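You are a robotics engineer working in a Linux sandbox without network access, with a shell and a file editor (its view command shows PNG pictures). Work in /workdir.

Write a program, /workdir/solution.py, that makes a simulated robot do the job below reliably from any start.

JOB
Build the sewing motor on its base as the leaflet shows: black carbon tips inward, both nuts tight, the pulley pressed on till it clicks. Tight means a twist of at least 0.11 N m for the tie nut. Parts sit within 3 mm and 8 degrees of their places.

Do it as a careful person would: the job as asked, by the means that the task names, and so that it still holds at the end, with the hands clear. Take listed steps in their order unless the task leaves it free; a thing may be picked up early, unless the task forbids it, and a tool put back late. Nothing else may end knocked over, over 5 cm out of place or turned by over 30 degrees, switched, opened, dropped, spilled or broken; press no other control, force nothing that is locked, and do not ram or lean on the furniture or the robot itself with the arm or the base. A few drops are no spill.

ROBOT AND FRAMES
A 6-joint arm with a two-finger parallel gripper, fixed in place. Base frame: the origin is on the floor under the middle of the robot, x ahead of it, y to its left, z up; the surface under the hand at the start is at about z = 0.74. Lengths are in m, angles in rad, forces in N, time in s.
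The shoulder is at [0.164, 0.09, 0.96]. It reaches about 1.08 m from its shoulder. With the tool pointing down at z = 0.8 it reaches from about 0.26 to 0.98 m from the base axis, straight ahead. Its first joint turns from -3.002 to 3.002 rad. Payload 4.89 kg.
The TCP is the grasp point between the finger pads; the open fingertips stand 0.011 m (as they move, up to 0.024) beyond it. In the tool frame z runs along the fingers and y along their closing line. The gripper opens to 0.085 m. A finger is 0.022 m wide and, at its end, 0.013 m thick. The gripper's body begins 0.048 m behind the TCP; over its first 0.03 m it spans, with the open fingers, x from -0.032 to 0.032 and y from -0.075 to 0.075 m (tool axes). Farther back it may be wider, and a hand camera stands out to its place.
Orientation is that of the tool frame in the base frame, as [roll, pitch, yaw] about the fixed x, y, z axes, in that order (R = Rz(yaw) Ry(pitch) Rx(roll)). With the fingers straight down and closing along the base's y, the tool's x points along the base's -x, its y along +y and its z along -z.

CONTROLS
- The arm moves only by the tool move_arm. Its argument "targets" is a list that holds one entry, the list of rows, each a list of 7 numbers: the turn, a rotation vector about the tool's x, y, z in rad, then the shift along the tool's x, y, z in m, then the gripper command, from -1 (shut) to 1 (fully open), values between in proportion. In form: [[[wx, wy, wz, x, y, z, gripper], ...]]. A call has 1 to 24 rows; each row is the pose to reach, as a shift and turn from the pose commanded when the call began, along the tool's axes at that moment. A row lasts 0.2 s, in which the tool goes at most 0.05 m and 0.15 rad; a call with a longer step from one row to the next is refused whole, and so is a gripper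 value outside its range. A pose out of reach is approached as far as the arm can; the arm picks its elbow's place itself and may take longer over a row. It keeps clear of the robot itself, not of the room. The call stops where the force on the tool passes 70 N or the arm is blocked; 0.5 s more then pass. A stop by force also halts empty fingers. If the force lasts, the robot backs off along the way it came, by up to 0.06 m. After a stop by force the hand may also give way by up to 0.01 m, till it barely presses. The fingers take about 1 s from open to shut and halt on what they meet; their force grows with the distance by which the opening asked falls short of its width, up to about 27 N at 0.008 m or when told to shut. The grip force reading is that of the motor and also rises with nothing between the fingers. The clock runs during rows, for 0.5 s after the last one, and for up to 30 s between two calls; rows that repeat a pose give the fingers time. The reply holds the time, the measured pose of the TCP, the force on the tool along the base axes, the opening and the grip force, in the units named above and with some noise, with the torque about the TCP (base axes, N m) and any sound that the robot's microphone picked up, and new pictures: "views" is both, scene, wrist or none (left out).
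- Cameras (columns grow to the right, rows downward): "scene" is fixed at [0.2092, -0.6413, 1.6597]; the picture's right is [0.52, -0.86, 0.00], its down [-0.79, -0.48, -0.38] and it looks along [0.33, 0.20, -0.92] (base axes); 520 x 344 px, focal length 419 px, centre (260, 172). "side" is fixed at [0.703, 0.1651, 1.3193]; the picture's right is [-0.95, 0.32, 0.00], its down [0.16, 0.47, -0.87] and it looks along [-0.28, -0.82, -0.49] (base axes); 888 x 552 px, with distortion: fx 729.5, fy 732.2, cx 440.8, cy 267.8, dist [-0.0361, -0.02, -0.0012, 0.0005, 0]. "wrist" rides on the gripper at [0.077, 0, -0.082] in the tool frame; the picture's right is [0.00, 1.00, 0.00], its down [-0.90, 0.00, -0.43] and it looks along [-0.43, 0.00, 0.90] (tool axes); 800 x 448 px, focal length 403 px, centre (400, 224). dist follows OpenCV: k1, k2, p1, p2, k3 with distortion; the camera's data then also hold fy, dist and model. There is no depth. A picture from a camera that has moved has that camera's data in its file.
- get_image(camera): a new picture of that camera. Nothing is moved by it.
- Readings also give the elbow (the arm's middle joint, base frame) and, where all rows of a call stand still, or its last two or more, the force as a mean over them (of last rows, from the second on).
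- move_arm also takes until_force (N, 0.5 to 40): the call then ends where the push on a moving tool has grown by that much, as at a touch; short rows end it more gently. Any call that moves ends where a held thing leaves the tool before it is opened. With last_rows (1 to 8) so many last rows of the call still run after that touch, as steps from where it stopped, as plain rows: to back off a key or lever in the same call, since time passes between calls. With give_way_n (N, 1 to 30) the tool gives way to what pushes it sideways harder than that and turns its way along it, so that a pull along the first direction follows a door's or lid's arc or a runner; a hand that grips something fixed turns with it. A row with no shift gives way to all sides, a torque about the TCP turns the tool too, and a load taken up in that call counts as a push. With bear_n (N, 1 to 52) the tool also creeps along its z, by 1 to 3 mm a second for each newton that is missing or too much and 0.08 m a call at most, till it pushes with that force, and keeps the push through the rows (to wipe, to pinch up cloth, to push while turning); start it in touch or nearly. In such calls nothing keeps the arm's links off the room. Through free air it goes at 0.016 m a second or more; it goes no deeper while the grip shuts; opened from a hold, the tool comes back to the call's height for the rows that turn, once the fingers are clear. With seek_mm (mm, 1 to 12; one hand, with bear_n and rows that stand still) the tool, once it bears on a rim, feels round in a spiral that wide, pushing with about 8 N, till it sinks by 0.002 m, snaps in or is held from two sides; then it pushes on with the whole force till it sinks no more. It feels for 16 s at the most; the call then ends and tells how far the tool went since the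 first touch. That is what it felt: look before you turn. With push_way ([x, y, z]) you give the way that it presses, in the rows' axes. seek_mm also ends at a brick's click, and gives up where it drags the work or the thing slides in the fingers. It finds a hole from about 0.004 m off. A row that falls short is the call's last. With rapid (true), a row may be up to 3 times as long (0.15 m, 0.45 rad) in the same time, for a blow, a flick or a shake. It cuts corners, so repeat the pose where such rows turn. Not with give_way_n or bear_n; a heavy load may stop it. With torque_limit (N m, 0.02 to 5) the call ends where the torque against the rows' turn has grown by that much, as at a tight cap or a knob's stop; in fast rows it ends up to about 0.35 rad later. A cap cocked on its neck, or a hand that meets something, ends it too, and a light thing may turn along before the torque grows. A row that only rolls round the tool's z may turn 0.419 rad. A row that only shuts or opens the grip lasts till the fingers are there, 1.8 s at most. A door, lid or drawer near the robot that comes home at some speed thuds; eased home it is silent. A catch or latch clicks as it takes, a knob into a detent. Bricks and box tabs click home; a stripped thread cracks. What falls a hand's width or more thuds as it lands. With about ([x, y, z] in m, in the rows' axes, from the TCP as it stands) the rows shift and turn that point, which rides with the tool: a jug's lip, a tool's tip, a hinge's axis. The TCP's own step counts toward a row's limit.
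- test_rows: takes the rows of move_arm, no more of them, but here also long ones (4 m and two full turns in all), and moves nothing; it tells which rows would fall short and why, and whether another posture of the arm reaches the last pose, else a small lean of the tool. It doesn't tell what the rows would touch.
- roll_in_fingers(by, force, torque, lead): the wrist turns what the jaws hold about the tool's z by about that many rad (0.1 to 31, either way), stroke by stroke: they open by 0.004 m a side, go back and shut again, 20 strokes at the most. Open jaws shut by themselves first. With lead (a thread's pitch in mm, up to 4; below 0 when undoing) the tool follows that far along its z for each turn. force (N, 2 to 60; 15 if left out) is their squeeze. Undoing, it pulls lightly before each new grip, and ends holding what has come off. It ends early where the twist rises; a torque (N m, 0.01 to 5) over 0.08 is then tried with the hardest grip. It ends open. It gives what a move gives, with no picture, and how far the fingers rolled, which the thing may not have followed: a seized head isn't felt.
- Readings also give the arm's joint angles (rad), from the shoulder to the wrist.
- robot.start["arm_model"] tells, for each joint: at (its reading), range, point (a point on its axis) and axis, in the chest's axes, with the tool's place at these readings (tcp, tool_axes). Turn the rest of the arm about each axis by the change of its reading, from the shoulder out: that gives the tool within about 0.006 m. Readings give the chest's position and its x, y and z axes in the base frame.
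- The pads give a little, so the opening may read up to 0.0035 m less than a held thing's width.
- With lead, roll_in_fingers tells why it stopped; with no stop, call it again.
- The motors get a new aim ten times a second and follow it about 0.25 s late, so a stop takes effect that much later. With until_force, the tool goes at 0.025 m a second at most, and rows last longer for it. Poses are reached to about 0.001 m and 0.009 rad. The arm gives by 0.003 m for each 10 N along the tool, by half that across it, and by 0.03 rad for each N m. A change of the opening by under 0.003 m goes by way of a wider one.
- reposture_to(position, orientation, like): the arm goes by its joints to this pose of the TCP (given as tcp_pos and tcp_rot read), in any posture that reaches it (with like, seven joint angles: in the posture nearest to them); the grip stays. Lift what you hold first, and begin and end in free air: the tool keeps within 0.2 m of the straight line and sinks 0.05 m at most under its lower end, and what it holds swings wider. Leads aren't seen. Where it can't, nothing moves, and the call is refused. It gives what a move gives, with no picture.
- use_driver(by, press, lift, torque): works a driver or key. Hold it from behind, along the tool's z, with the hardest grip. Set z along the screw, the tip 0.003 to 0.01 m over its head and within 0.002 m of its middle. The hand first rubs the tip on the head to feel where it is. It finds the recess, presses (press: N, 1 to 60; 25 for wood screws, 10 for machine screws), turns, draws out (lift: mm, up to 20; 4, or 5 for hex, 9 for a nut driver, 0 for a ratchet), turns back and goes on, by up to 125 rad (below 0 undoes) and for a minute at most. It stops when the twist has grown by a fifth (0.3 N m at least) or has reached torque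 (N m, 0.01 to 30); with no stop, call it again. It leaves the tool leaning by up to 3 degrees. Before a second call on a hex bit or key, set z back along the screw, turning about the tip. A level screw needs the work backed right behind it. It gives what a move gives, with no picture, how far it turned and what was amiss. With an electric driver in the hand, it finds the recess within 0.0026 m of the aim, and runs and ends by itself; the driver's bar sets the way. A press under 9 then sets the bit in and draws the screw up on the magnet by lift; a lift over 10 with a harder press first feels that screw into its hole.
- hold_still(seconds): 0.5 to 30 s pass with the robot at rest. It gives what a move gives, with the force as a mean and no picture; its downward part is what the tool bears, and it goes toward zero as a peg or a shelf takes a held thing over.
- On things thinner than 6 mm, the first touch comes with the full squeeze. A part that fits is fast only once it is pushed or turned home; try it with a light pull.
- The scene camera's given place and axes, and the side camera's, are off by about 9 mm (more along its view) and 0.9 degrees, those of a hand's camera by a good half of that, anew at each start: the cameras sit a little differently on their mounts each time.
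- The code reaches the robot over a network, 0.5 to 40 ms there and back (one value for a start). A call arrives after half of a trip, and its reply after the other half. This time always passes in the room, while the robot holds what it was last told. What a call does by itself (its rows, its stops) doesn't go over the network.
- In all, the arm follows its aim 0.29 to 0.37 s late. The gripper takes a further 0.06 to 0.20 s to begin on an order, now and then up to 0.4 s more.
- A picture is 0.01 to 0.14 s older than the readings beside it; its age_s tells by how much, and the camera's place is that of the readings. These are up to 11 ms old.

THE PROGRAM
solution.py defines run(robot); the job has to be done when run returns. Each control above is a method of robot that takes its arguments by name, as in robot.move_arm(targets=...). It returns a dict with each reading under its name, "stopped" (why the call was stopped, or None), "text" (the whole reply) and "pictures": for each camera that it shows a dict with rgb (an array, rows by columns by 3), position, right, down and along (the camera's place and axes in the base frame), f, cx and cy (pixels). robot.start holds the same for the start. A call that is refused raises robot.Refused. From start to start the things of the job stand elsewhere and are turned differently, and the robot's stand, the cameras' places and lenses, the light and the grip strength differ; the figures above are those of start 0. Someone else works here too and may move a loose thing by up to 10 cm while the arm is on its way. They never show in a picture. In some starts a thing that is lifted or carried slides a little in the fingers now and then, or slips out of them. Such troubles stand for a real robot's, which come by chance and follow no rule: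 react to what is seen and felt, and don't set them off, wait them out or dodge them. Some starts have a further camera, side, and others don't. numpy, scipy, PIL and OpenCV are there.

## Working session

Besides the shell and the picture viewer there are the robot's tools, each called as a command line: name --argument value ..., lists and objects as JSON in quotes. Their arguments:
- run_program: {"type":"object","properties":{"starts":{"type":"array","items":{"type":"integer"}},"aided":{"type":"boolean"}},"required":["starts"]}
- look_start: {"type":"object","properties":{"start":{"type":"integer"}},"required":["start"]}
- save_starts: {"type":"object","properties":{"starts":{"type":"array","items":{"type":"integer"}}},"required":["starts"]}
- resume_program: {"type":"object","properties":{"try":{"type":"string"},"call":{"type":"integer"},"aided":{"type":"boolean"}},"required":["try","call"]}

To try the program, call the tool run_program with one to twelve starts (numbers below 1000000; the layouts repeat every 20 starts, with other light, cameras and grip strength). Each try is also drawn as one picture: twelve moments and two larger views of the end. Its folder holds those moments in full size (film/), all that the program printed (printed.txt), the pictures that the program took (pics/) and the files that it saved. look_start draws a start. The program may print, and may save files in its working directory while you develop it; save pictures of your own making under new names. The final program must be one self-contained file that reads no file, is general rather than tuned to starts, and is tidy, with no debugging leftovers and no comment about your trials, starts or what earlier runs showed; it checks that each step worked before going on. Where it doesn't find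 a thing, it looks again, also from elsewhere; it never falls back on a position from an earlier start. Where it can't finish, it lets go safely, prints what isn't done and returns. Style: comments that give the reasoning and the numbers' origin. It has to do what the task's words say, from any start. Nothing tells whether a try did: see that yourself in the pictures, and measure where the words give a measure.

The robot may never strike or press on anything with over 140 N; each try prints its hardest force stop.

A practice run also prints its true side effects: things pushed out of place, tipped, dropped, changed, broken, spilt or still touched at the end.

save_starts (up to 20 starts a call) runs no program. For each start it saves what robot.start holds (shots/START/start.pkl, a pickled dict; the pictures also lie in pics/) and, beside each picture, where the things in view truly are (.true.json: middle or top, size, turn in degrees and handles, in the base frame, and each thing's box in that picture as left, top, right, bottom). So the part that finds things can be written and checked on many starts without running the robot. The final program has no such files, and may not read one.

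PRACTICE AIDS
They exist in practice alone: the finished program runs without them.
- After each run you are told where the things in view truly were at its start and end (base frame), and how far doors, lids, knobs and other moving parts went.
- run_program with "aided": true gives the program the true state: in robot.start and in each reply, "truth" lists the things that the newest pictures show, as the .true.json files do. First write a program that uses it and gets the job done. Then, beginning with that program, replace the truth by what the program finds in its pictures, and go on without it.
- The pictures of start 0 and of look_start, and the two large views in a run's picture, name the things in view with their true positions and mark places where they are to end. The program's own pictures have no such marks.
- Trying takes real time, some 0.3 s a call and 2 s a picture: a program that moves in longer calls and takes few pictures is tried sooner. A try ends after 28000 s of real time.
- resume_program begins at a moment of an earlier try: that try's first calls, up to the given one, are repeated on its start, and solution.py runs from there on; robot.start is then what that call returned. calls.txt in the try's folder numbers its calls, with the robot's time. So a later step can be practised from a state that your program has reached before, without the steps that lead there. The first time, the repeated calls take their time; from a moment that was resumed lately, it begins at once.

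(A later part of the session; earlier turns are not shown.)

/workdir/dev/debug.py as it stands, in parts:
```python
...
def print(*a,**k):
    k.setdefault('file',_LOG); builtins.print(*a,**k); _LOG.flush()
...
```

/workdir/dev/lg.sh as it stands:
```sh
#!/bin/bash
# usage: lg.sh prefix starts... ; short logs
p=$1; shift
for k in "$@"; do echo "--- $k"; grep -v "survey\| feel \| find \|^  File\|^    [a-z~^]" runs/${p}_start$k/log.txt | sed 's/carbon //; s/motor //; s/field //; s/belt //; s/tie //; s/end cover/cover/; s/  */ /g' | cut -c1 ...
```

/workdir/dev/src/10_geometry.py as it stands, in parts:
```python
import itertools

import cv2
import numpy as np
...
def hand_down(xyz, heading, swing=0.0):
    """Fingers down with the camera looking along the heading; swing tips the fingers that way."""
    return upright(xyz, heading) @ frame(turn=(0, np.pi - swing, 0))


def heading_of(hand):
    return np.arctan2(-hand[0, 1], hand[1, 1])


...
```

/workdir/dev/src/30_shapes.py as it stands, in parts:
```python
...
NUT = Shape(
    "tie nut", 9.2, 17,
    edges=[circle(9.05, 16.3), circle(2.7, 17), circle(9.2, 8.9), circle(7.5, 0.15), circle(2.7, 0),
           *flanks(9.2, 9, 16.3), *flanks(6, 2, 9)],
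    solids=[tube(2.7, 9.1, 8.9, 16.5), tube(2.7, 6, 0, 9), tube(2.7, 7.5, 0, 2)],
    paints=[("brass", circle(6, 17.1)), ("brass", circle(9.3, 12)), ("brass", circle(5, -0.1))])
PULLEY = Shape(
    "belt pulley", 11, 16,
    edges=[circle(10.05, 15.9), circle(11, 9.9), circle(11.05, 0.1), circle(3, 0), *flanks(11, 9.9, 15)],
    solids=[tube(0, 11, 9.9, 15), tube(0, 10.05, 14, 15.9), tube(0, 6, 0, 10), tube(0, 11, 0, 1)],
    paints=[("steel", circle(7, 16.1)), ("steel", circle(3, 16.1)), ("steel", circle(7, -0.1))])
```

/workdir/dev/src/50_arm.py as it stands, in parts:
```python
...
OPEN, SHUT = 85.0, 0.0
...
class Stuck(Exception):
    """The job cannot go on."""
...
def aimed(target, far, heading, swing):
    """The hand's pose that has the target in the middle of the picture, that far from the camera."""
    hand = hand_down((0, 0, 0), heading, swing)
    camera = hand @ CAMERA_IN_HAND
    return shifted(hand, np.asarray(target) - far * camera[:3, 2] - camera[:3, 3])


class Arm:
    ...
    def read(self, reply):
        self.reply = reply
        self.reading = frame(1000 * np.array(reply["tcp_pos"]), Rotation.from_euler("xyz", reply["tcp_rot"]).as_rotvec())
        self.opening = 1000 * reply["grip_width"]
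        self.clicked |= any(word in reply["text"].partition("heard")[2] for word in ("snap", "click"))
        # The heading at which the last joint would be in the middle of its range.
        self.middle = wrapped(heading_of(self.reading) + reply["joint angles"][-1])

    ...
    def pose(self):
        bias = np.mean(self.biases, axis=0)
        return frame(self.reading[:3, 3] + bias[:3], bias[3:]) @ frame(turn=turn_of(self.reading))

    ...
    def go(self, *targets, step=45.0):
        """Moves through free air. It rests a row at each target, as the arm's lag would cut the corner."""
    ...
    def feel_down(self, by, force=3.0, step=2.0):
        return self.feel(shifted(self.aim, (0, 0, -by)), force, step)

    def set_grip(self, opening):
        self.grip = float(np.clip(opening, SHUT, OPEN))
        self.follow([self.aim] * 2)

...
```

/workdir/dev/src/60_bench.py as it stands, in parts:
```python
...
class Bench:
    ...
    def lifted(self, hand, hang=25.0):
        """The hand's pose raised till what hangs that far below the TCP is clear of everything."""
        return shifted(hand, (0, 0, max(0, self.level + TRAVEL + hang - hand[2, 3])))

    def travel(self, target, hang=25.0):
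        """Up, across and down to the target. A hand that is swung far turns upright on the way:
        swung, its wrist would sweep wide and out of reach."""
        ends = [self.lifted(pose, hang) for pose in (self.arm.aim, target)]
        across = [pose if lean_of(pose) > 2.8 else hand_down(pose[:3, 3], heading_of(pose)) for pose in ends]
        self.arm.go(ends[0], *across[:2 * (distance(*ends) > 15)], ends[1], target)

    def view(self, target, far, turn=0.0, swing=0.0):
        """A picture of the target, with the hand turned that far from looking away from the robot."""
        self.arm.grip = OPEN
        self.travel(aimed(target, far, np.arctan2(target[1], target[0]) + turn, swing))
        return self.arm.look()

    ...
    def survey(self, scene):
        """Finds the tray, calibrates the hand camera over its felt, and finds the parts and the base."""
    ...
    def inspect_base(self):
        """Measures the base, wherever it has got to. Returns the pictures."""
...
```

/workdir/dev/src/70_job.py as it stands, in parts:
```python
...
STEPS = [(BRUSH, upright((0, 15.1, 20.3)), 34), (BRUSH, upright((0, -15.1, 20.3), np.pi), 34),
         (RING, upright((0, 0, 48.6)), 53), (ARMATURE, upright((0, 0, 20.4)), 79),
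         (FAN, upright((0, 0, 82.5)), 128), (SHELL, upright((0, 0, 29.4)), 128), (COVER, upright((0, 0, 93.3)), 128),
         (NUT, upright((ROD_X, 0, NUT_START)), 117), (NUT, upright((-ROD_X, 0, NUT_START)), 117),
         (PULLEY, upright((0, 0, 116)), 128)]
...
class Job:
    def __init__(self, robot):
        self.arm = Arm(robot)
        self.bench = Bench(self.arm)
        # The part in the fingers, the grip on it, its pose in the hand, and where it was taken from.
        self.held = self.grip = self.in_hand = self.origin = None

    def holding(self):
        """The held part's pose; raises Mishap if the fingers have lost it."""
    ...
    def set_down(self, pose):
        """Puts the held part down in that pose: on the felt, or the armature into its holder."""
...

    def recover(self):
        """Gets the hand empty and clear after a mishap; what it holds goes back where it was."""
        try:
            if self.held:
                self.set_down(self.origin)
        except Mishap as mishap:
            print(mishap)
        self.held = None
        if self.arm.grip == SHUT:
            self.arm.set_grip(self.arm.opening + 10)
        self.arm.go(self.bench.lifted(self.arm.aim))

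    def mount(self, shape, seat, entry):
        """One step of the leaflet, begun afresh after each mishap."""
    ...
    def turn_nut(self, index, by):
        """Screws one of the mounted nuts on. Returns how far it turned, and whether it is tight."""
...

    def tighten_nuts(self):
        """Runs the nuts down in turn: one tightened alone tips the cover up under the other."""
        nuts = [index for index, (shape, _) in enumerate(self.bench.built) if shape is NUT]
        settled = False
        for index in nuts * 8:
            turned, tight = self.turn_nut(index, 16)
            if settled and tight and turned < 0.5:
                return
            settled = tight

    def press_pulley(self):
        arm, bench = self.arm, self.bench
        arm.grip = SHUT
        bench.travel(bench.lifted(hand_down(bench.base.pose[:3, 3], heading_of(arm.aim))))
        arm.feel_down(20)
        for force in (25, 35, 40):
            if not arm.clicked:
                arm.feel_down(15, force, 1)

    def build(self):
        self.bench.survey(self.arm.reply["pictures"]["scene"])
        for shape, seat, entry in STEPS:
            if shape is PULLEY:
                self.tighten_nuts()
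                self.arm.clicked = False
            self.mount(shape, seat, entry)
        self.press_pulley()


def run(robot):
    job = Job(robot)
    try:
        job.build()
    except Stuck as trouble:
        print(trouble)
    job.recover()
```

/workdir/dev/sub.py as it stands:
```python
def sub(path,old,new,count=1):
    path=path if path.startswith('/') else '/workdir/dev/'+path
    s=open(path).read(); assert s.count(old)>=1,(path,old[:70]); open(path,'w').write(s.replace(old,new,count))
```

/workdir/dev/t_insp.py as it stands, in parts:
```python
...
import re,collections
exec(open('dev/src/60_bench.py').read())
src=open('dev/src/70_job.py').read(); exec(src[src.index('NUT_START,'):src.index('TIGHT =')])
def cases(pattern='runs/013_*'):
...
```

```bash
cd /workdir/dev && cat > /tmp/e.py <<'EOF'
exec(open('/workdir/dev/sub.py').read())
s=open('src/70_job.py').read()
i=s.index('    def tighten_nuts(self):')
s=s[:i]+'''    def tighten_nuts(self):
        """Runs the nuts down in turn, as one tightened alone tips the cover up under the other.
        They are done when one has stayed tight while the other was tightened."""
        nuts = [index for index, (shape, _) in enumerate(self.bench.built) if shape is NUT]
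        other_tight = False
        for index in nuts * 8:
            try:
                turned, tight = self.turn_nut(index, 16)
            except Mishap as mishap:
                self.recover(mishap)
                turned, tight = 0, False
            if other_tight and tight and turned < 0.5:
                return
            other_tight = tight
        raise Stuck("the nuts do not get tight")

    def press_pulley(self):
        """Presses on the pulley with the shut fingers, harder each time, till its click is heard."""
        arm, bench = self.arm, self.bench
        for force in (12, 25, 40):
            if arm.clicked:
                break
            try:
                bench.inspect_base()
                arm.grip = SHUT
                bench.travel(bench.lifted(hand_down(bench.base.pose[:3, 3], heading_of(arm.aim))))
                arm.feel_down(22, force, 1)
                arm.go(bench.lifted(arm.aim))
            except Mishap as mishap:
                self.recover(mishap)
        if not arm.clicked:
            raise Stuck("the pulley does not click")

    def build(self):
        self.bench.survey(self.arm.reply["pictures"]["scene"])
        for shape, seat, entry in STEPS:
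            if shape is PULLEY:
                self.tighten_nuts()
                self.to_do.remove("tighten both nuts")
                self.arm.clicked = False
            self.mount(shape, seat, entry)
            self.to_do.remove(f"mount the {shape.name}")
        self.press_pulley()
        self.to_do.remove("press the pulley home")

    def withdraw(self):
        """Ends with the hand empty, open and well above the work."""
        self.recover()
        self.arm.go(self.bench.lifted(self.arm.aim, 100))
        self.arm.set_grip(OPEN)


def run(robot):
    job = Job(robot)
    for phase in (job.build, job.withdraw):
        try:
            phase()
        except (Stuck, Mishap, robot.Refused) as trouble:
            print(f"Giving up: {trouble}.")
    print(f"Not done: {', '.join(job.to_do)}." if job.to_do else "The motor is built.")
'''
open('src/70_job.py','w').write(s)
sub('src/70_job.py','''        self.held = self.grip = self.in_hand = self.origin = None
''','''        self.held = self.grip = self.in_hand = self.origin = None
        self.to_do = [*(f"mount the {shape.name}" for shape, *_ in STEPS), "tighten both nuts", "press the pulley home"]
''')
sub('src/70_job.py','''    def recover(self):
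        """Gets the hand empty and clear after a mishap; what it holds goes back where it was."""
        try:
            if self.held:
                self.set_down(self.origin)
        except Mishap as mishap:
            print(mishap)
        self.held = None
''','''    def recover(self, mishap=None):
        """Gets the hand empty and clear; what it holds goes back where it was."""
        if mishap:
            print(f"Starting the step afresh: {mishap}.")
        with suppress(Mishap):
            if self.held:
                self.set_down(self.origin)
        self.held = None
''')
sub('src/70_job.py','''                print(mishap)
                self.recover()
''','''                self.recover(mishap)
''')
sub('src/10_geometry.py','import itertools\n','import itertools\nfrom contextlib import suppress\n')
sub('src/60_bench.py','''        self.travel(aimed(target, far, np.arctan2(target[1], target[0]) + turn, swing))
''','''        with suppress(Mishap):  # a picture from short of the aim serves as well
            self.travel(aimed(target, far, np.arctan2(target[1], target[0]) + turn, swing))
''')
EOF
python /tmp/e.py && cd .. && dev/build.sh
```

```text
1564 solution.py
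```

run_program --starts '[0,1,2,3,5,7,11,12,13,15,16,19]' --aided true

```text
start 0: the program ran to its end; ended at 272 s after 142 calls; force stops 0; side effects: none; picture: runs/016_start0/film.png
truly, at the start (base frame, m): motor base middle [0.647, -0.435, 0.798], turned -122.0 degrees; carbon brush middle [0.446, -0.455, 0.758], turned -135.0 degrees; carbon brush middle [0.413, -0.489, 0.758], turned -135.0 degrees; field ring middle [0.548, -0.576, 0.761], turned 45.0 degrees; armature middle [0.485, -0.64, 0.799], turned 45.0 degrees; motor fan middle [0.488, -0.517, 0.752], turned 45.0 degrees; motor shell middle [0.425, -0.701, 0.78], turned -135.0 degrees; end cover middle [0.424, -0.588, 0.756], turned 45.0 degrees; tie nut middle [0.359, -0.544, 0.754], turned 45.0 degrees; tie nut middle [0.317, -0.587, 0.754], turned 45.0 degrees; belt pulley middle [0.358, -0.649, 0.754], turned 45.0 degrees; motor parts tray middle [0.437, -0.586, 0.754], turned -135.0 degrees
truly, at the end (base frame, m): motor base middle [0.647, -0.435, 0.798], turned -122.0 degrees; carbon brush middle [0.633, -0.427, 0.773], turned 58.0 degrees; carbon brush middle [0.659, -0.443, 0.773], turned -122.0 degrees; field ring middle [0.647, -0.435, 0.804], turned 58.0 degrees; armature middle [0.647, -0.436, 0.814], turned -33.0 degrees; motor fan middle [0.648, -0.435, 0.829], turned -32.0 degrees; motor shell middle [0.425, -0.701, 0.78], turned -135.0 degrees; end cover middle [0.424, -0.588, 0.756], turned 45.0 degrees; tie nut middle [0.359, -0.544, 0.754], turned 45.0 degrees; tie nut middle [0.317, -0.587, 0.754], turned 45.0 degrees; belt pulley middle [0.358, -0.649, 0.754], turned 45.0 degrees; leaflet middle [0.796, -0.646, 0.873], turned -123.0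 degrees; motor parts tray middle [0.437, -0.586, 0.754], turned -135.0 degrees; yellow t-shirt middle [0.994, -0.359, 0.777]
built 4

start 1: the program ran to its end; ended at 786 s after 280 calls; force stops 0; side effects: none; picture: runs/016_start1/film.png
truly, at the start (base frame, m): motor base middle [0.625, -0.426, 0.798], turned -155.0 degrees; carbon brush middle [0.45, -0.463, 0.758], turned -134.0 degrees; carbon brush middle [0.417, -0.498, 0.758], turned -134.0 degrees; field ring middle [0.553, -0.583, 0.761], turned 46.0 degrees; armature middle [0.491, -0.648, 0.799], turned 46.0 degrees; motor fan middle [0.493, -0.525, 0.752], turned 46.0 degrees; motor shell middle [0.432, -0.709, 0.78], turned -134.0 degrees; end cover middle [0.43, -0.596, 0.756], turned 46.0 degrees; tie nut middle [0.364, -0.553, 0.754], turned 46.0 degrees; tie nut middle [0.322, -0.597, 0.754], turned 46.0 degrees; belt pulley middle [0.364, -0.658, 0.754], turned 46.0 degrees; motor parts tray middle [0.442, -0.594, 0.754], turned -134.0 degrees
truly, at the end (base frame, m): motor base middle [0.624, -0.425, 0.798], turned -155.0 degrees; carbon brush middle [0.617, -0.411, 0.773], turned 25.0 degrees; carbon brush middle [0.631, -0.439, 0.773], turned -155.0 degrees; field ring middle [0.624, -0.426, 0.804], turned 25.0 degrees; armature middle [0.624, -0.425, 0.814], turned 111.0 degrees; motor fan middle [0.624, -0.425, 0.829], turned 116.0 degrees; motor shell middle [0.624, -0.425, 0.804], turned -62.0 degrees; end cover middle [0.624, -0.425, 0.844], turned 25.0 degrees; tie nut middle [0.659, -0.409, 0.852], turned 58.0 degrees; tie nut middle [0.59, -0.442, 0.852], turned -75.0 degrees; belt pulley middle [0.624, -0.425, 0.864], turned -74.0 degrees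; motor parts tray middle [0.442, -0.594, 0.754], turned -134.0 degrees; leaflet middle [0.702, -0.729, 0.873], turned -136.0 degrees; yellow t-shirt middle [0.994, -0.359, 0.777]
built 10

start 2: the program ran to its end; ended at 765 s after 267 calls; force stops 0; side effects: none; picture: runs/016_start2/film.png
truly, at the start (base frame, m): motor base middle [0.586, -0.401, 0.798], turned -133.0 degrees; carbon brush middle [0.445, -0.46, 0.758], turned -135.0 degrees; carbon brush middle [0.412, -0.494, 0.758], turned -135.0 degrees; field ring middle [0.546, -0.581, 0.761], turned 45.0 degrees; armature middle [0.482, -0.645, 0.799], turned 45.0 degrees; motor fan middle [0.486, -0.522, 0.752], turned 45.0 degrees; motor shell middle [0.422, -0.705, 0.78], turned -135.0 degrees; end cover middle [0.422, -0.592, 0.756], turned 45.0 degrees; tie nut middle [0.357, -0.548, 0.754], turned 45.0 degrees; tie nut middle [0.315, -0.59, 0.754], turned 45.0 degrees; belt pulley middle [0.356, -0.653, 0.754], turned 45.0 degrees; motor parts tray middle [0.435, -0.59, 0.754], turned -135.0 degrees
truly, at the end (base frame, m): motor base middle [0.586, -0.401, 0.798], turned -133.0 degrees; carbon brush middle [0.598, -0.411, 0.773], turned -133.0 degrees; carbon brush middle [0.575, -0.39, 0.773], turned 47.0 degrees; field ring middle [0.586, -0.4, 0.804], turned 47.0 degrees; armature middle [0.586, -0.4, 0.814], turned -43.0 degrees; motor fan middle [0.586, -0.401, 0.829], turned -44.0 degrees; motor shell middle [0.586, -0.4, 0.804], turned 135.0 degrees; end cover middle [0.586, -0.4, 0.844], turned 47.0 degrees; tie nut middle [0.612, -0.373, 0.852], turned -96.0 degrees; tie nut middle [0.56, -0.428, 0.852], turned -52.0 degrees; belt pulley middle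 [0.586, -0.4, 0.864], turned 48.0 degrees; motor parts tray middle [0.435, -0.59, 0.754], turned -135.0 degrees; leaflet middle [0.719, -0.681, 0.873], turned -132.0 degrees
built 10

start 3: the program ran to its end; ended at 618 s after 287 calls; force stops 0; side effects: none; picture: runs/016_start3/film.png
truly, at the start (base frame, m): motor base middle [0.605, -0.425, 0.798], turned -127.0 degrees; carbon brush middle [0.446, -0.459, 0.758], turned -141.0 degrees; carbon brush middle [0.409, -0.489, 0.758], turned -141.0 degrees; field ring middle [0.532, -0.591, 0.761], turned 39.0 degrees; armature middle [0.462, -0.647, 0.799], turned 39.0 degrees; motor fan middle [0.48, -0.526, 0.752], turned 39.0 degrees; motor shell middle [0.396, -0.701, 0.78], turned -141.0 degrees; end cover middle [0.408, -0.588, 0.756], turned 39.0 degrees; tie nut middle [0.348, -0.537, 0.754], turned 39.0 degrees; tie nut middle [0.302, -0.575, 0.754], turned 39.0 degrees; belt pulley middle [0.335, -0.641, 0.754], turned 39.0 degrees; motor parts tray middle [0.421, -0.588, 0.754], turned -141.0 degrees
truly, at the end (base frame, m): motor base middle [0.605, -0.425, 0.798], turned -127.0 degrees; carbon brush middle [0.617, -0.434, 0.773], turned -127.0 degrees; carbon brush middle [0.592, -0.415, 0.773], turned 53.0 degrees; field ring middle [0.606, -0.425, 0.804], turned 54.0 degrees; armature middle [0.606, -0.425, 0.814], turned -38.0 degrees; motor fan middle [0.605, -0.425, 0.829], turned -38.0 degrees; motor shell middle [0.605, -0.425, 0.804], turned 140.0 degrees; end cover middle [0.606, -0.425, 0.844], turned 53.0 degrees; tie nut middle [0.497, -0.462, 0.759], turned -61.0 degrees; tie nut middle [0.302, -0.575, 0.754], turned 39.0 degrees; belt pulley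 middle [0.335, -0.641, 0.754], turned 39.0 degrees; motor parts tray middle [0.421, -0.588, 0.754], turned -141.0 degrees; green long-sleeved top middle [0.424, -0.923, 0.769]
built 7

start 5: the program ran to its end; ended at 979 s after 366 calls; force stops 0; side effects: none; picture: runs/016_start5/film.png
truly, at the start (base frame, m): motor base middle [0.593, -0.369, 0.798], turned -152.0 degrees; carbon brush middle [0.442, -0.456, 0.758], turned -136.0 degrees; carbon brush middle [0.408, -0.489, 0.758], turned -136.0 degrees; field ring middle [0.54, -0.579, 0.761], turned 44.0 degrees; armature middle [0.476, -0.642, 0.799], turned 44.0 degrees; motor fan middle [0.482, -0.519, 0.752], turned 44.0 degrees; motor shell middle [0.414, -0.701, 0.78], turned -136.0 degrees; end cover middle [0.416, -0.588, 0.756], turned 44.0 degrees; tie nut middle [0.352, -0.543, 0.754], turned 44.0 degrees; tie nut middle [0.309, -0.584, 0.754], turned 44.0 degrees; belt pulley middle [0.349, -0.647, 0.754], turned 44.0 degrees
truly, at the end (base frame, m): motor base middle [0.592, -0.369, 0.798], turned -153.0 degrees; carbon brush middle [0.586, -0.356, 0.773], turned 28.0 degrees; carbon brush middle [0.599, -0.383, 0.773], turned -153.0 degrees; field ring middle [0.593, -0.369, 0.804], turned 28.0 degrees; armature middle [0.592, -0.369, 0.814], turned 116.0 degrees; motor fan middle [0.592, -0.369, 0.829], turned 116.0 degrees; motor shell middle [0.593, -0.369, 0.804], turned 147.0 degrees; end cover middle [0.593, -0.369, 0.844], turned 27.0 degrees; tie nut middle [0.626, -0.351, 0.852], turned -140.0 degrees; tie nut middle [0.558, -0.386, 0.852], turned -72.0 degrees; belt pulley middle [0.592, -0.369, 0.864], turned 27.0 degrees; motor parts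 tray middle [0.429, -0.587, 0.754], turned -136.0 degrees; leaflet middle [0.796, -0.632, 0.873], turned -127.0 degrees
built 10

start 7: the program ran to its end; ended at 768 s after 269 calls; force stops 0; side effects: none; picture: runs/016_start7/film.png
truly, at the start (base frame, m): motor base middle [0.598, -0.381, 0.798], turned -130.0 degrees; carbon brush middle [0.445, -0.46, 0.758], turned -135.0 degrees; carbon brush middle [0.412, -0.494, 0.758], turned -135.0 degrees; field ring middle [0.546, -0.581, 0.761], turned 45.0 degrees; armature middle [0.482, -0.645, 0.799], turned 45.0 degrees; motor fan middle [0.486, -0.522, 0.752], turned 45.0 degrees; motor shell middle [0.422, -0.705, 0.78], turned -135.0 degrees; end cover middle [0.422, -0.592, 0.756], turned 45.0 degrees; tie nut middle [0.357, -0.548, 0.754], turned 45.0 degrees; tie nut middle [0.315, -0.59, 0.754], turned 45.0 degrees; belt pulley middle [0.356, -0.653, 0.754], turned 45.0 degrees; motor parts tray middle [0.435, -0.59, 0.754], turned -135.0 degrees
truly, at the end (base frame, m): motor base middle [0.597, -0.38, 0.798], turned -130.0 degrees; carbon brush middle [0.586, -0.371, 0.773], turned 49.0 degrees; carbon brush middle [0.609, -0.39, 0.773], turned -130.0 degrees; field ring middle [0.598, -0.381, 0.804], turned 50.0 degrees; armature middle [0.597, -0.381, 0.814], turned -41.0 degrees; motor fan middle [0.597, -0.381, 0.829], turned -39.0 degrees; motor shell middle [0.597, -0.38, 0.804], turned 138.0 degrees; end cover middle [0.597, -0.38, 0.844], turned 50.0 degrees; tie nut middle [0.573, -0.41, 0.852], turned -44.0 degrees; tie nut middle [0.622, -0.351, 0.852], turned -103.0 degrees; belt pulley middle [0.597, -0.38, 0.864], turned 51.0 degrees; motor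 parts tray middle [0.435, -0.59, 0.754], turned -135.0 degrees; leaflet middle [0.738, -0.705, 0.873], turned -131.0 degrees; yellow t-shirt middle [0.994, -0.359, 0.777]
built 10

start 11: the program ran to its end; ended at 972 s after 332 calls; force stops 0; side effects: none; picture: runs/016_start11/film.png
truly, at the start (base frame, m): motor base middle [0.611, -0.425, 0.798], turned -165.0 degrees; carbon brush middle [0.445, -0.46, 0.758], turned -135.0 degrees; carbon brush middle [0.411, -0.494, 0.758], turned -135.0 degrees; field ring middle [0.546, -0.581, 0.761], turned 45.0 degrees; armature middle [0.482, -0.645, 0.799], turned 45.0 degrees; motor fan middle [0.486, -0.522, 0.752], turned 45.0 degrees; motor shell middle [0.422, -0.705, 0.78], turned -135.0 degrees; end cover middle [0.422, -0.592, 0.756], turned 45.0 degrees; tie nut middle [0.357, -0.548, 0.754], turned 45.0 degrees; tie nut middle [0.315, -0.591, 0.754], turned 45.0 degrees; belt pulley middle [0.356, -0.653, 0.754], turned 45.0 degrees; motor parts tray middle [0.435, -0.591, 0.754], turned -135.0 degrees
truly, at the end (base frame, m): motor base middle [0.611, -0.424, 0.798], turned -165.0 degrees; carbon brush middle [0.607, -0.409, 0.773], turned 15.0 degrees; carbon brush middle [0.615, -0.438, 0.773], turned -164.0 degrees; field ring middle [0.611, -0.423, 0.804], turned 15.0 degrees; armature middle [0.611, -0.424, 0.814], turned 104.0 degrees; motor fan middle [0.611, -0.423, 0.829], turned 105.0 degrees; motor shell middle [0.611, -0.424, 0.804], turned -77.0 degrees; end cover middle [0.611, -0.424, 0.844], turned 15.0 degrees; tie nut middle [0.574, -0.434, 0.852], turned 78.0 degrees; tie nut middle [0.648, -0.414, 0.852], turned 25.0 degrees; belt pulley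 middle [0.371, -0.639, 0.757], turned 123.0 degrees; leaflet middle [0.794, -0.651, 0.873], turned -138.0 degrees; motor parts tray middle [0.435, -0.591, 0.754], turned -135.0 degrees; yellow t-shirt middle [0.994, -0.359, 0.777]
built 9

start 12: the program ran to its end; ended at 800 s after 279 calls; force stops 0; side effects: none; picture: runs/016_start12/film.png
truly, at the start (base frame, m): motor base middle [0.583, -0.396, 0.798], turned -155.0 degrees; carbon brush middle [0.445, -0.46, 0.758], turned -135.0 degrees; carbon brush middle [0.412, -0.494, 0.758], turned -135.0 degrees; field ring middle [0.546, -0.581, 0.761], turned 45.0 degrees; armature middle [0.482, -0.645, 0.799], turned 45.0 degrees; motor fan middle [0.486, -0.522, 0.752], turned 45.0 degrees; motor shell middle [0.422, -0.705, 0.78], turned -135.0 degrees; end cover middle [0.422, -0.592, 0.756], turned 45.0 degrees; tie nut middle [0.357, -0.548, 0.754], turned 45.0 degrees; tie nut middle [0.315, -0.59, 0.754], turned 45.0 degrees; belt pulley middle [0.356, -0.653, 0.754], turned 45.0 degrees
truly, at the end (base frame, m): motor base middle [0.583, -0.396, 0.798], turned -155.0 degrees; carbon brush middle [0.577, -0.381, 0.773], turned 25.0 degrees; carbon brush middle [0.589, -0.41, 0.773], turned -155.0 degrees; field ring middle [0.584, -0.396, 0.806], turned 25.0 degrees; armature middle [0.583, -0.396, 0.815], turned 114.0 degrees; motor fan middle [0.583, -0.395, 0.83], turned 114.0 degrees; motor shell middle [0.583, -0.396, 0.804], turned -61.0 degrees; end cover middle [0.584, -0.396, 0.844], turned 25.0 degrees; tie nut middle [0.549, -0.412, 0.852], turned 106.0 degrees; tie nut middle [0.618, -0.38, 0.852], turned -124.0 degrees; belt pulley middle [0.584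, -0.395, 0.864], turned 24.0 degrees; motor parts tray middle [0.435, -0.59, 0.754], turned -135.0 degrees; leaflet middle [0.698, -0.688, 0.873], turned -138.0 degrees
built 10

start 13: the program ran to its end; ended at 809 s after 270 calls; force stops 0; side effects: none; picture: runs/016_start13/film.png
truly, at the start (base frame, m): motor base middle [0.624, -0.428, 0.798], turned -129.0 degrees; carbon brush middle [0.445, -0.46, 0.758], turned -135.0 degrees; carbon brush middle [0.412, -0.494, 0.758], turned -135.0 degrees; field ring middle [0.546, -0.581, 0.761], turned 45.0 degrees; armature middle [0.482, -0.645, 0.799], turned 45.0 degrees; motor fan middle [0.486, -0.522, 0.752], turned 45.0 degrees; motor shell middle [0.422, -0.705, 0.78], turned -135.0 degrees; end cover middle [0.422, -0.592, 0.756], turned 45.0 degrees; tie nut middle [0.357, -0.548, 0.754], turned 45.0 degrees; tie nut middle [0.315, -0.59, 0.754], turned 45.0 degrees; belt pulley middle [0.356, -0.653, 0.754], turned 45.0 degrees
truly, at the end (base frame, m): motor base middle [0.624, -0.428, 0.798], turned -129.0 degrees; carbon brush middle [0.613, -0.418, 0.773], turned 51.0 degrees; carbon brush middle [0.637, -0.437, 0.773], turned -129.0 degrees; field ring middle [0.625, -0.428, 0.804], turned 52.0 degrees; armature middle [0.624, -0.428, 0.814], turned -40.0 degrees; motor fan middle [0.625, -0.428, 0.829], turned -40.0 degrees; motor shell middle [0.624, -0.427, 0.804], turned 137.0 degrees; end cover middle [0.624, -0.428, 0.844], turned 51.0 degrees; tie nut middle [0.6, -0.457, 0.852], turned -52.0 degrees; tie nut middle [0.648, -0.398, 0.852], turned -95.0 degrees; belt pulley middle [0.624, -0.428, 0.864], turned 51.0 degrees; leaflet middle [0.705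, -0.699, 0.873], turned -129.0 degrees; motor parts tray middle [0.435, -0.59, 0.754], turned -135.0 degrees; yellow t-shirt middle [0.994, -0.359, 0.777]
built 10

start 15: the program ran to its end; ended at 816 s after 307 calls; force stops 0; side effects: none; picture: runs/016_start15/film.png
truly, at the start (base frame, m): motor base middle [0.602, -0.421, 0.798], turned -149.0 degrees; carbon brush middle [0.445, -0.46, 0.758], turned -135.0 degrees; carbon brush middle [0.412, -0.494, 0.758], turned -135.0 degrees; field ring middle [0.546, -0.581, 0.761], turned 45.0 degrees; armature middle [0.482, -0.645, 0.799], turned 45.0 degrees; motor fan middle [0.486, -0.522, 0.752], turned 45.0 degrees; motor shell middle [0.422, -0.705, 0.78], turned -135.0 degrees; end cover middle [0.422, -0.592, 0.756], turned 45.0 degrees; tie nut middle [0.357, -0.548, 0.754], turned 45.0 degrees; tie nut middle [0.315, -0.59, 0.754], turned 45.0 degrees; belt pulley middle [0.356, -0.653, 0.754], turned 45.0 degrees
truly, at the end (base frame, m): motor base middle [0.602, -0.421, 0.798], turned -149.0 degrees; carbon brush middle [0.61, -0.434, 0.773], turned -149.0 degrees; carbon brush middle [0.595, -0.408, 0.773], turned 31.0 degrees; field ring middle [0.603, -0.421, 0.804], turned 31.0 degrees; armature middle [0.603, -0.421, 0.814], turned -59.0 degrees; motor fan middle [0.602, -0.421, 0.829], turned 121.0 degrees; motor shell middle [0.602, -0.42, 0.804], turned 115.0 degrees; end cover middle [0.602, -0.421, 0.844], turned 31.0 degrees; tie nut middle [0.635, -0.401, 0.852], turned -119.0 degrees; tie nut middle [0.57, -0.44, 0.852], turned -71.0 degrees; belt pulley middle [0.603, -0.421, 0.864], turned 38.0 degrees; leaflet middle [0.674, -0.697, 0.873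], turned -135.0 degrees; motor parts tray middle [0.435, -0.59, 0.754], turned -135.0 degrees; yellow t-shirt middle [0.994, -0.359, 0.777]
built 10

start 16: the program ran to its end; ended at 805 s after 291 calls; force stops 0; side effects: none; picture: runs/016_start16/film.png
truly, at the start (base frame, m): motor base middle [0.607, -0.411, 0.798], turned -122.0 degrees; carbon brush middle [0.445, -0.46, 0.758], turned -135.0 degrees; carbon brush middle [0.412, -0.494, 0.758], turned -135.0 degrees; field ring middle [0.546, -0.581, 0.761], turned 45.0 degrees; armature middle [0.482, -0.645, 0.799], turned 45.0 degrees; motor fan middle [0.486, -0.522, 0.752], turned 45.0 degrees; motor shell middle [0.422, -0.705, 0.78], turned -135.0 degrees; end cover middle [0.422, -0.592, 0.756], turned 45.0 degrees; tie nut middle [0.357, -0.548, 0.754], turned 45.0 degrees; tie nut middle [0.315, -0.59, 0.754], turned 45.0 degrees; belt pulley middle [0.356, -0.653, 0.754], turned 45.0 degrees; motor parts tray middle [0.435, -0.59, 0.754], turned -135.0 degrees
truly, at the end (base frame, m): motor base middle [0.607, -0.411, 0.798], turned -122.0 degrees; carbon brush middle [0.595, -0.403, 0.773], turned 58.0 degrees; carbon brush middle [0.62, -0.418, 0.773], turned -123.0 degrees; field ring middle [0.607, -0.411, 0.804], turned 58.0 degrees; armature middle [0.607, -0.411, 0.814], turned -36.0 degrees; motor fan middle [0.608, -0.411, 0.829], turned -32.0 degrees; motor shell middle [0.608, -0.411, 0.804], turned -178.0 degrees; end cover middle [0.607, -0.411, 0.844], turned 58.0 degrees; tie nut middle [0.587, -0.443, 0.852], turned -21.0 degrees; tie nut middle [0.627, -0.378, 0.852], turned -82.0 degrees; belt pulley middle [0.607, -0.411, 0.864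], turned 58.0 degrees; leaflet middle [0.715, -0.669, 0.873], turned -133.0 degrees; motor parts tray middle [0.435, -0.59, 0.754], turned -135.0 degrees; yellow t-shirt middle [0.994, -0.359, 0.777]
built 10

start 19: the program ran to its end; ended at 807 s after 272 calls; force stops 0; side effects: none; picture: runs/016_start19/film.png
truly, at the start (base frame, m): motor base middle [0.611, -0.396, 0.798], turned -132.0 degrees; carbon brush middle [0.445, -0.46, 0.758], turned -135.0 degrees; carbon brush middle [0.412, -0.494, 0.758], turned -135.0 degrees; field ring middle [0.546, -0.581, 0.761], turned 45.0 degrees; armature middle [0.482, -0.645, 0.799], turned 45.0 degrees; motor fan middle [0.486, -0.522, 0.752], turned 45.0 degrees; motor shell middle [0.422, -0.705, 0.78], turned -135.0 degrees; end cover middle [0.422, -0.592, 0.756], turned 45.0 degrees; tie nut middle [0.357, -0.548, 0.754], turned 45.0 degrees; tie nut middle [0.315, -0.59, 0.754], turned 45.0 degrees; belt pulley middle [0.356, -0.653, 0.754], turned 45.0 degrees
truly, at the end (base frame, m): motor base middle [0.611, -0.396, 0.798], turned -132.0 degrees; carbon brush middle [0.6, -0.386, 0.773], turned 48.0 degrees; carbon brush middle [0.622, -0.406, 0.773], turned -131.0 degrees; field ring middle [0.611, -0.396, 0.804], turned 47.0 degrees; armature middle [0.611, -0.396, 0.814], turned -43.0 degrees; motor fan middle [0.611, -0.396, 0.829], turned -42.0 degrees; motor shell middle [0.611, -0.396, 0.804], turned 137.0 degrees; end cover middle [0.611, -0.395, 0.844], turned 48.0 degrees; tie nut middle [0.585, -0.424, 0.852], turned -54.0 degrees; tie nut middle [0.636, -0.367, 0.852], turned -96.0 degrees; belt pulley middle [0.611, -0.396, 0.864], turned 49.0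 degrees; leaflet middle [0.788, -0.647, 0.873], turned -128.0 degrees; motor parts tray middle [0.435, -0.59, 0.754], turned -135.0 degrees; yellow t-shirt middle [0.994, -0.359, 0.777]
built 10
```

```bash
cd /workdir; W=170 dev/lg.sh 016 0 3 | tail -60; cat runs/016_start0/printed.txt | head; tail -12 runs/016_start0/log.txt
```

```text
106 take == brush at [ 412.66 -489.54 745.61] w 12.6 F 27.1 view 18
130 inspect brush True 0.55 [ -0.79 -14.7 20.73] lean 0.2 yaw 179.7 view 22
143 take == ring at [ 547.56 -576.04 745.61] w 43.9 F 26.4 view 24
166 inspect ring True 0.63 [ 0.42 0.04 48.15] lean 1.3 yaw -0.0 view 28
176 take == armature at [ 484.41 -640.15 745.61] w 5.9 F 25.7 view 30
203 inspect armature True 0.62 [-0.24 -0.16 20.84] lean 0.2 yaw -0.0 view 34
212 take == fan at [ 487.77 -516.95 745.61] w 14.2 F 27.0 view 36
235 inspect fan False 0.36 [ 0.08 -0.6 82.51] lean 0.5 yaw -0.2 view 39
245 spot fan r150 views 40-42 merit 0.41 mid [ 673.67 -451.94 752.79] lean 28
261 spot fan r16 views 43-45 merit 0.44 mid [ 661.7 -449.31 752.8 ] lean 113
261 !! move Stuck: the fan lies where the fingers cannot get at it | view 45 hand [ 646.77 -486.27 924.89] w 85.3
Giving up: the fan lies where the fingers cannot get at it.
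Not done: mount the fan, mount the motor shell, mount the cover, mount the nut, mount the tie nut, mount the pulley, tighten both nuts, press the pulley home.
END 272.0 4 cpu 49
--- 3
62 take == brush at [ 409.43 -489.24 745.2 ] w 12.3 F 38.9 view 12
69 !! go Mishap: stopped in row 23: the held thing left the tool; the commanded pose is now the measured one | view 12 hand [ 594.98 -415.63 919.05] w 0.3
Starting the step afresh: stopped in row 23: the held thing left the tool; the commanded pose is now the measured one.
70 !! carry_to Mishap: the brush has left the fingers | view 12 hand [ 594.98 -415.63 919.15] w 0.3
81 spot brush r150 views 13-15 merit 0.47 mid [ 478.81 -424.08 747.28] lean 62
106 spot brush r16 views 16-18 merit 0.39 mid [ 477.32 -423.46 748.87] lean 60
106 move brush lean 60 -> 60 swing 0 w 25.7 to [-32. -64. 17.46]
127 !! take Mishap: the fingers did not close on the brush | view 20 hand [ 481.89 -424.73 777.06] w 0.0
Starting the step afresh: the fingers did not close on the brush.
140 spot brush r150 views 21-23 merit 0.59 mid [ 488.53 -412.66 743.5 ] lean 90
165 spot brush r16 views 24-26 merit 0.62 mid [ 488.45 -412.72 743.5 ] lean 90
165 move brush lean 90 -> 90 swing 0 w 12.4 to [-48. -80. 9.3]
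185 take == brush at [ 491.6 -399.98 743.5 ] w 12.9 F 39.2 view 28
205 spot brush r150 views 29-31 merit 0.60 mid [ 408.78 -495.93 749. ] lean 90
230 spot brush r16 views 32-34 merit 0.62 mid [ 408.66 -495.93 749. ] lean 90
230 move brush lean 90 -> 0 swing 48 w 12.4 to [-48. -48. 18.]
248 take == brush at [ 418.41 -488.11 749. ] w 12.4 F 38.4 view 36
278 spot brush r150 views 37-39 merit 0.64 mid [ 428.84 -519.69 757.7 ] lean 0
298 spot brush r16 views 40-42 merit 0.66 mid [ 428.75 -519.66 757.7 ] lean 0
312 take == brush at [ 428.67 -519.66 745.2 ] w 12.1 F 39.0 view 44
338 inspect brush True 0.63 [ 0.27 14.21 20.89] lean 0.7 yaw -0.9 view 48
348 take == brush at [ 446.94 -459.3 745.2 ] w 12.4 F 39.0 view 50
372 inspect brush True 0.55 [ 0.58 -14.86 20.73] lean 1.9 yaw -179.1 view 54
385 take == ring at [ 533.44 -590.97 745.2 ] w 44.2 F 38.3 view 56
400 nudge [-0.65 -0.02 52.3 ] le F [1.1, 1.3, 3.3] M [-0.01, 0.06, 0.02]
402 nudge [ 0.81 -0.35 48.4 ] le F [-0.1, -0.5, -0.5] M [-0.01, -0.05, -0.01]
411 inspect ring True 0.70 [ 0.74 0.07 48.33] lean 1.2 yaw 1.0 view 60
421 take == armature at [ 462.76 -647.59 745.2 ] w 6.0 F 37.9 view 62
449 inspect armature True 0.67 [ 0.12 -0.35 21.33] lean 0.1 yaw -0.0 view 66
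459 take == fan at [ 480.51 -525.44 745.2 ] w 13.8 F 39.3 view 68
480 inspect fan True 0.53 [ 0.02 0.02 82.31] lean 0.4 yaw -0.2 view 71
491 take == shell at [ 396.33 -700.35 745.2 ] w 56.0 F 38.0 view 73
519 inspect shell True 0.74 [-0.56 0.13 29.07] lean 0.1 yaw 0.2 view 76
531 take == cover at [ 408.87 -587.79 745.2 ] w 17.1 F 38.6 view 78
550 inspect cover True 0.84 [ 0.09 -0.38 93.42] lean 0.5 yaw -0.1 view 81
560 take == nut at [ 349.06 -537.25 745.2 ] w 18.2 F 39.6 view 83
565 !! go Mishap: stopped in row 12: the held thing left the tool; the commanded pose is now the measured one | view 83 hand [ 611.53 -403.94 911.23] w 0.0
Starting the step afresh: stopped in row 12: the held thing left the tool; the commanded pose is now the measured one.
566 !! carry_to Mishap: the nut has left the fingers | view 83 hand [ 610.13 -404.04 910.93] w 0.0
577 spot nut r150 views 84-86 merit 0.23 mid [ 303.4 -575.57 753.91] lean 98
595 spot nut r16 views 87-89 merit 0.57 mid [ 302.18 -574.62 753.94] lean 0
595 !! move Stuck: the nut lies where the fingers cannot get at it | view 89 hand [ 303.63 -575.24 835.62] w 85.3
Giving up: the nut lies where the fingers cannot get at it.
Not done: mount the nut, mount the tie nut, mount the pulley, tighten both nuts, press the pulley home.
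END 617.8 7 cpu 148
built 4
195 feel [-0.21 -0.81 20.41] lean 0.3 yaw 179.7  
203 inspect armature True 0.62 [-0.24 -0.16 20.84] lean 0.2 yaw -0.0 view 34
212 take == motor fan at [ 487.77 -516.95  745.61] w 14.2 F 27.0 view 36
226 feel [-0.05 -0.59 82.2 ] lean 0.2 yaw 179.8  
235 inspect motor fan False 0.36 [ 0.08 -0.6  82.51] lean 0.5 yaw -0.2 view 39
245 spot motor fan r150 views 40-42 merit 0.41 mid [ 673.67 -451.94  752.79] lean 28
261 spot motor fan r16 views 43-45 merit 0.44 mid [ 661.7  -449.31  752.8 ] lean 113
261 find motor fan [ 657.68 -453.97  755.33] lean 113 view 45
261 !! move Stuck: the motor fan lies where the fingers cannot get at it | view 45 hand [ 646.77 -486.27  924.89] w 85.3
Giving up: the motor fan lies where the fingers cannot get at it.
Not done: mount the motor fan, mount the motor shell, mount the end cover, mount the tie nut, mount the tie nut, mount the belt pulley, tighten both nuts, press the pulley home.
END 272.0 4 cpu 49
```

```bash
cd /workdir; W=200 dev/lg.sh 016 11 | tail -42; grep -c . runs/016_start*/log.txt; grep END runs/016_start*/log.txt
```

```text
163 nudge [ 0.6 -0.09 50.5 ] le F [0.2, 0.2, 2.0] M [0.0, -0.01, 0.02]
165 nudge [ 0.93 0.9 49.3 ] le F [-0.7, 0.0, 0.6] M [0.0, -0.03, 0.04]
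174 inspect ring True 0.59 [ 0.18 1.16 47.76] lean 1.9 yaw -1.1 view 28
184 take == armature at [ 481.86 -645.47 744.96] w 6.1 F 22.2 view 30
212 inspect armature True 0.67 [-0.11 -0.25 20.59] lean 0.2 yaw 0.0 view 34
221 take == fan at [ 486.1 -522.29 744.96] w 14.3 F 24.6 view 36
243 inspect fan True 0.46 [-0.32 0.45 82.62] lean 0.2 yaw -0.1 view 39
254 take == shell at [ 421.77 -705.45 744.96] w 55.8 F 24.0 view 41
281 inspect shell True 0.63 [-0.26 -0.73 28.91] lean 0.1 yaw -0.0 view 44
292 take == cover at [ 421.57 -592.31 744.96] w 17.5 F 23.8 view 46
304 seek [ 0.6 0.49 92.5 ] lean 0.0 yaw -179.7 stopped in row 4: it sank and bears agai
314 inspect cover True 0.81 [ 0.72 -0.08 92.79] lean 0.1 yaw 0.1 view 49
325 take == nut at [ 313.92 -590.68 744.96] w 18.0 F 23.9 view 51
342 inspect nut True 0.67 [ 37.94 0.37 108.04] lean 1.1 yaw 0.1 view 54
352 take == nut at [ 356.65 -548.57 744.96] w 18.2 F 23.8 view 56
378 seek [-38.49 0.22 107.1 ] lean 0.3 yaw 0.1 None
388 inspect nut True 0.52 [-38.07 0.04 107.45] lean 1.0 yaw 0.0 view 59
450 screw (16.005, False) hand [ 38.32 0.25 139.59] lean 179.5 yaw -16.5 ;fingers rolled: 16.005;strokes: 6
518 screw (16.005, False) hand [-39.05 0.6 139.89] lean 179.4 yaw -16.2 ;fingers rolled: 16.005;strokes: 6
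585 screw (16.005, False) hand [ 37.92 0.39 136.69] lean 179.3 yaw -16.3 ;fingers rolled: 16.005;strokes: 6
654 screw (16.005, False) hand [-38.32 0.46 138.48] lean 179.2 yaw -16.8 ;fingers rolled: 16.005;strokes: 6
706 screw (7.016, True) hand [ 37.81 0.43 136.98] lean 179.7 yaw 111.5 ;fingers rolled: 7.016;strokes: 5;stopped: the twist at the wrist rose to the torque asked for
742 screw (4.747, False) hand [-38.45 -0.5 136.08] lean 179.9 yaw 62.5 ;fingers rolled: 4.747;strokes: 4;stopped: it turns too hard, or the strokes slip, at about 0.16 N m
770 screw (0.122, True) hand [ 37.85 0.23 135.88] lean 179.5 yaw 169.9 ;fingers rolled: 0.122;strokes: 2;stopped: the twist at the wrist rose to the torque asked for
789 screw (0.0, True) hand [-37.92 0.11 135.48] lean 179.7 yaw 166.6 ;fingers rolled: 0.0;strokes: 2;stopped: the twist at the wrist rose to the torque asked for
801 take == pulley at [ 355.04 -653.34 744.96] w 22.1 F 23.9 view 69
804 !! go Mishap: stopped in row 6: the held thing left the tool; the commanded pose is now the measured one | view 69 hand [ 353.2 -652.31 912.84] w 0.3
Starting the step afresh: stopped in row 6: the held thing left the tool; the commanded pose is now the measured one.
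805 !! carry_to Mishap: the pulley has left the fingers | view 69 hand [ 353.2 -652.31 912.74] w 0.3
815 spot pulley r150 views 70-72 merit 0.21 mid [ 369. -639.4 752.96] lean 180
830 spot pulley r150 views 73-75 merit 0.22 mid [ 371.63 -637.9 747.46] lean 180
846 spot pulley r150 views 76-78 merit 0.20 mid [ 371.14 -638.29 755.12] lean 30
861 spot pulley r150 views 79-81 merit 0.21 mid [ 371.63 -640.01 749.4 ] lean 34
876 spot pulley r150 views 82-84 merit 0.34 mid [ 623.03 -654.13 741.07] lean 113
894 spot pulley r16 views 85-87 merit 0.21 mid [ 636.5 -658.71 749.06] lean 81
910 spot pulley r150 views 88-90 merit 0.22 mid [ 568.18 -469.93 747.46] lean 0
926 spot pulley r150 views 91-93 merit 0.27 mid [ 619.52 -456.21 751.95] lean 7
944 spot pulley r16 views 94-96 merit 0.29 mid [ 620.18 -454.66 748.93] lean 8
960 spot pulley r150 views 97-99 merit 0.16 mid [ 551.03 -403.24 747.46] lean 0
Giving up: the pulley is not to be found.
Not done: mount the pulley, press the pulley home.
END 972.2 9 cpu 118
runs/016_start0/log.txt:25
runs/016_start1/log.txt:48
runs/016_start11/log.txt:68
runs/016_start12/log.txt:58
runs/016_start13/log.txt:48
runs/016_start15/log.txt:56
runs/016_start16/log.txt:53
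runs/016_start19/log.txt:51
runs/016_start2/log.txt:45
runs/016_start3/log.txt:60
runs/016_start5/log.txt:106
runs/016_start7/log.txt:47
runs/016_start0/log.txt:END 272.0 4 cpu 49
runs/016_start1/log.txt:END 786.2 10 cpu 54
runs/016_start11/log.txt:END 972.2 9 cpu 118
runs/016_start12/log.txt:END 799.8 10 cpu 44
runs/016_start13/log.txt:END 809.2 10 cpu 45
runs/016_start15/log.txt:END 816.3 10 cpu 53
runs/016_start16/log.txt:END 804.8 10 cpu 50
runs/016_start19/log.txt:END 807.4 10 cpu 45
runs/016_start2/log.txt:END 765.5 10 cpu 44
runs/016_start3/log.txt:END 617.8 7 cpu 148
runs/016_start5/log.txt:END 979.0 10 cpu 51
runs/016_start7/log.txt:END 767.9 10 cpu 45
```

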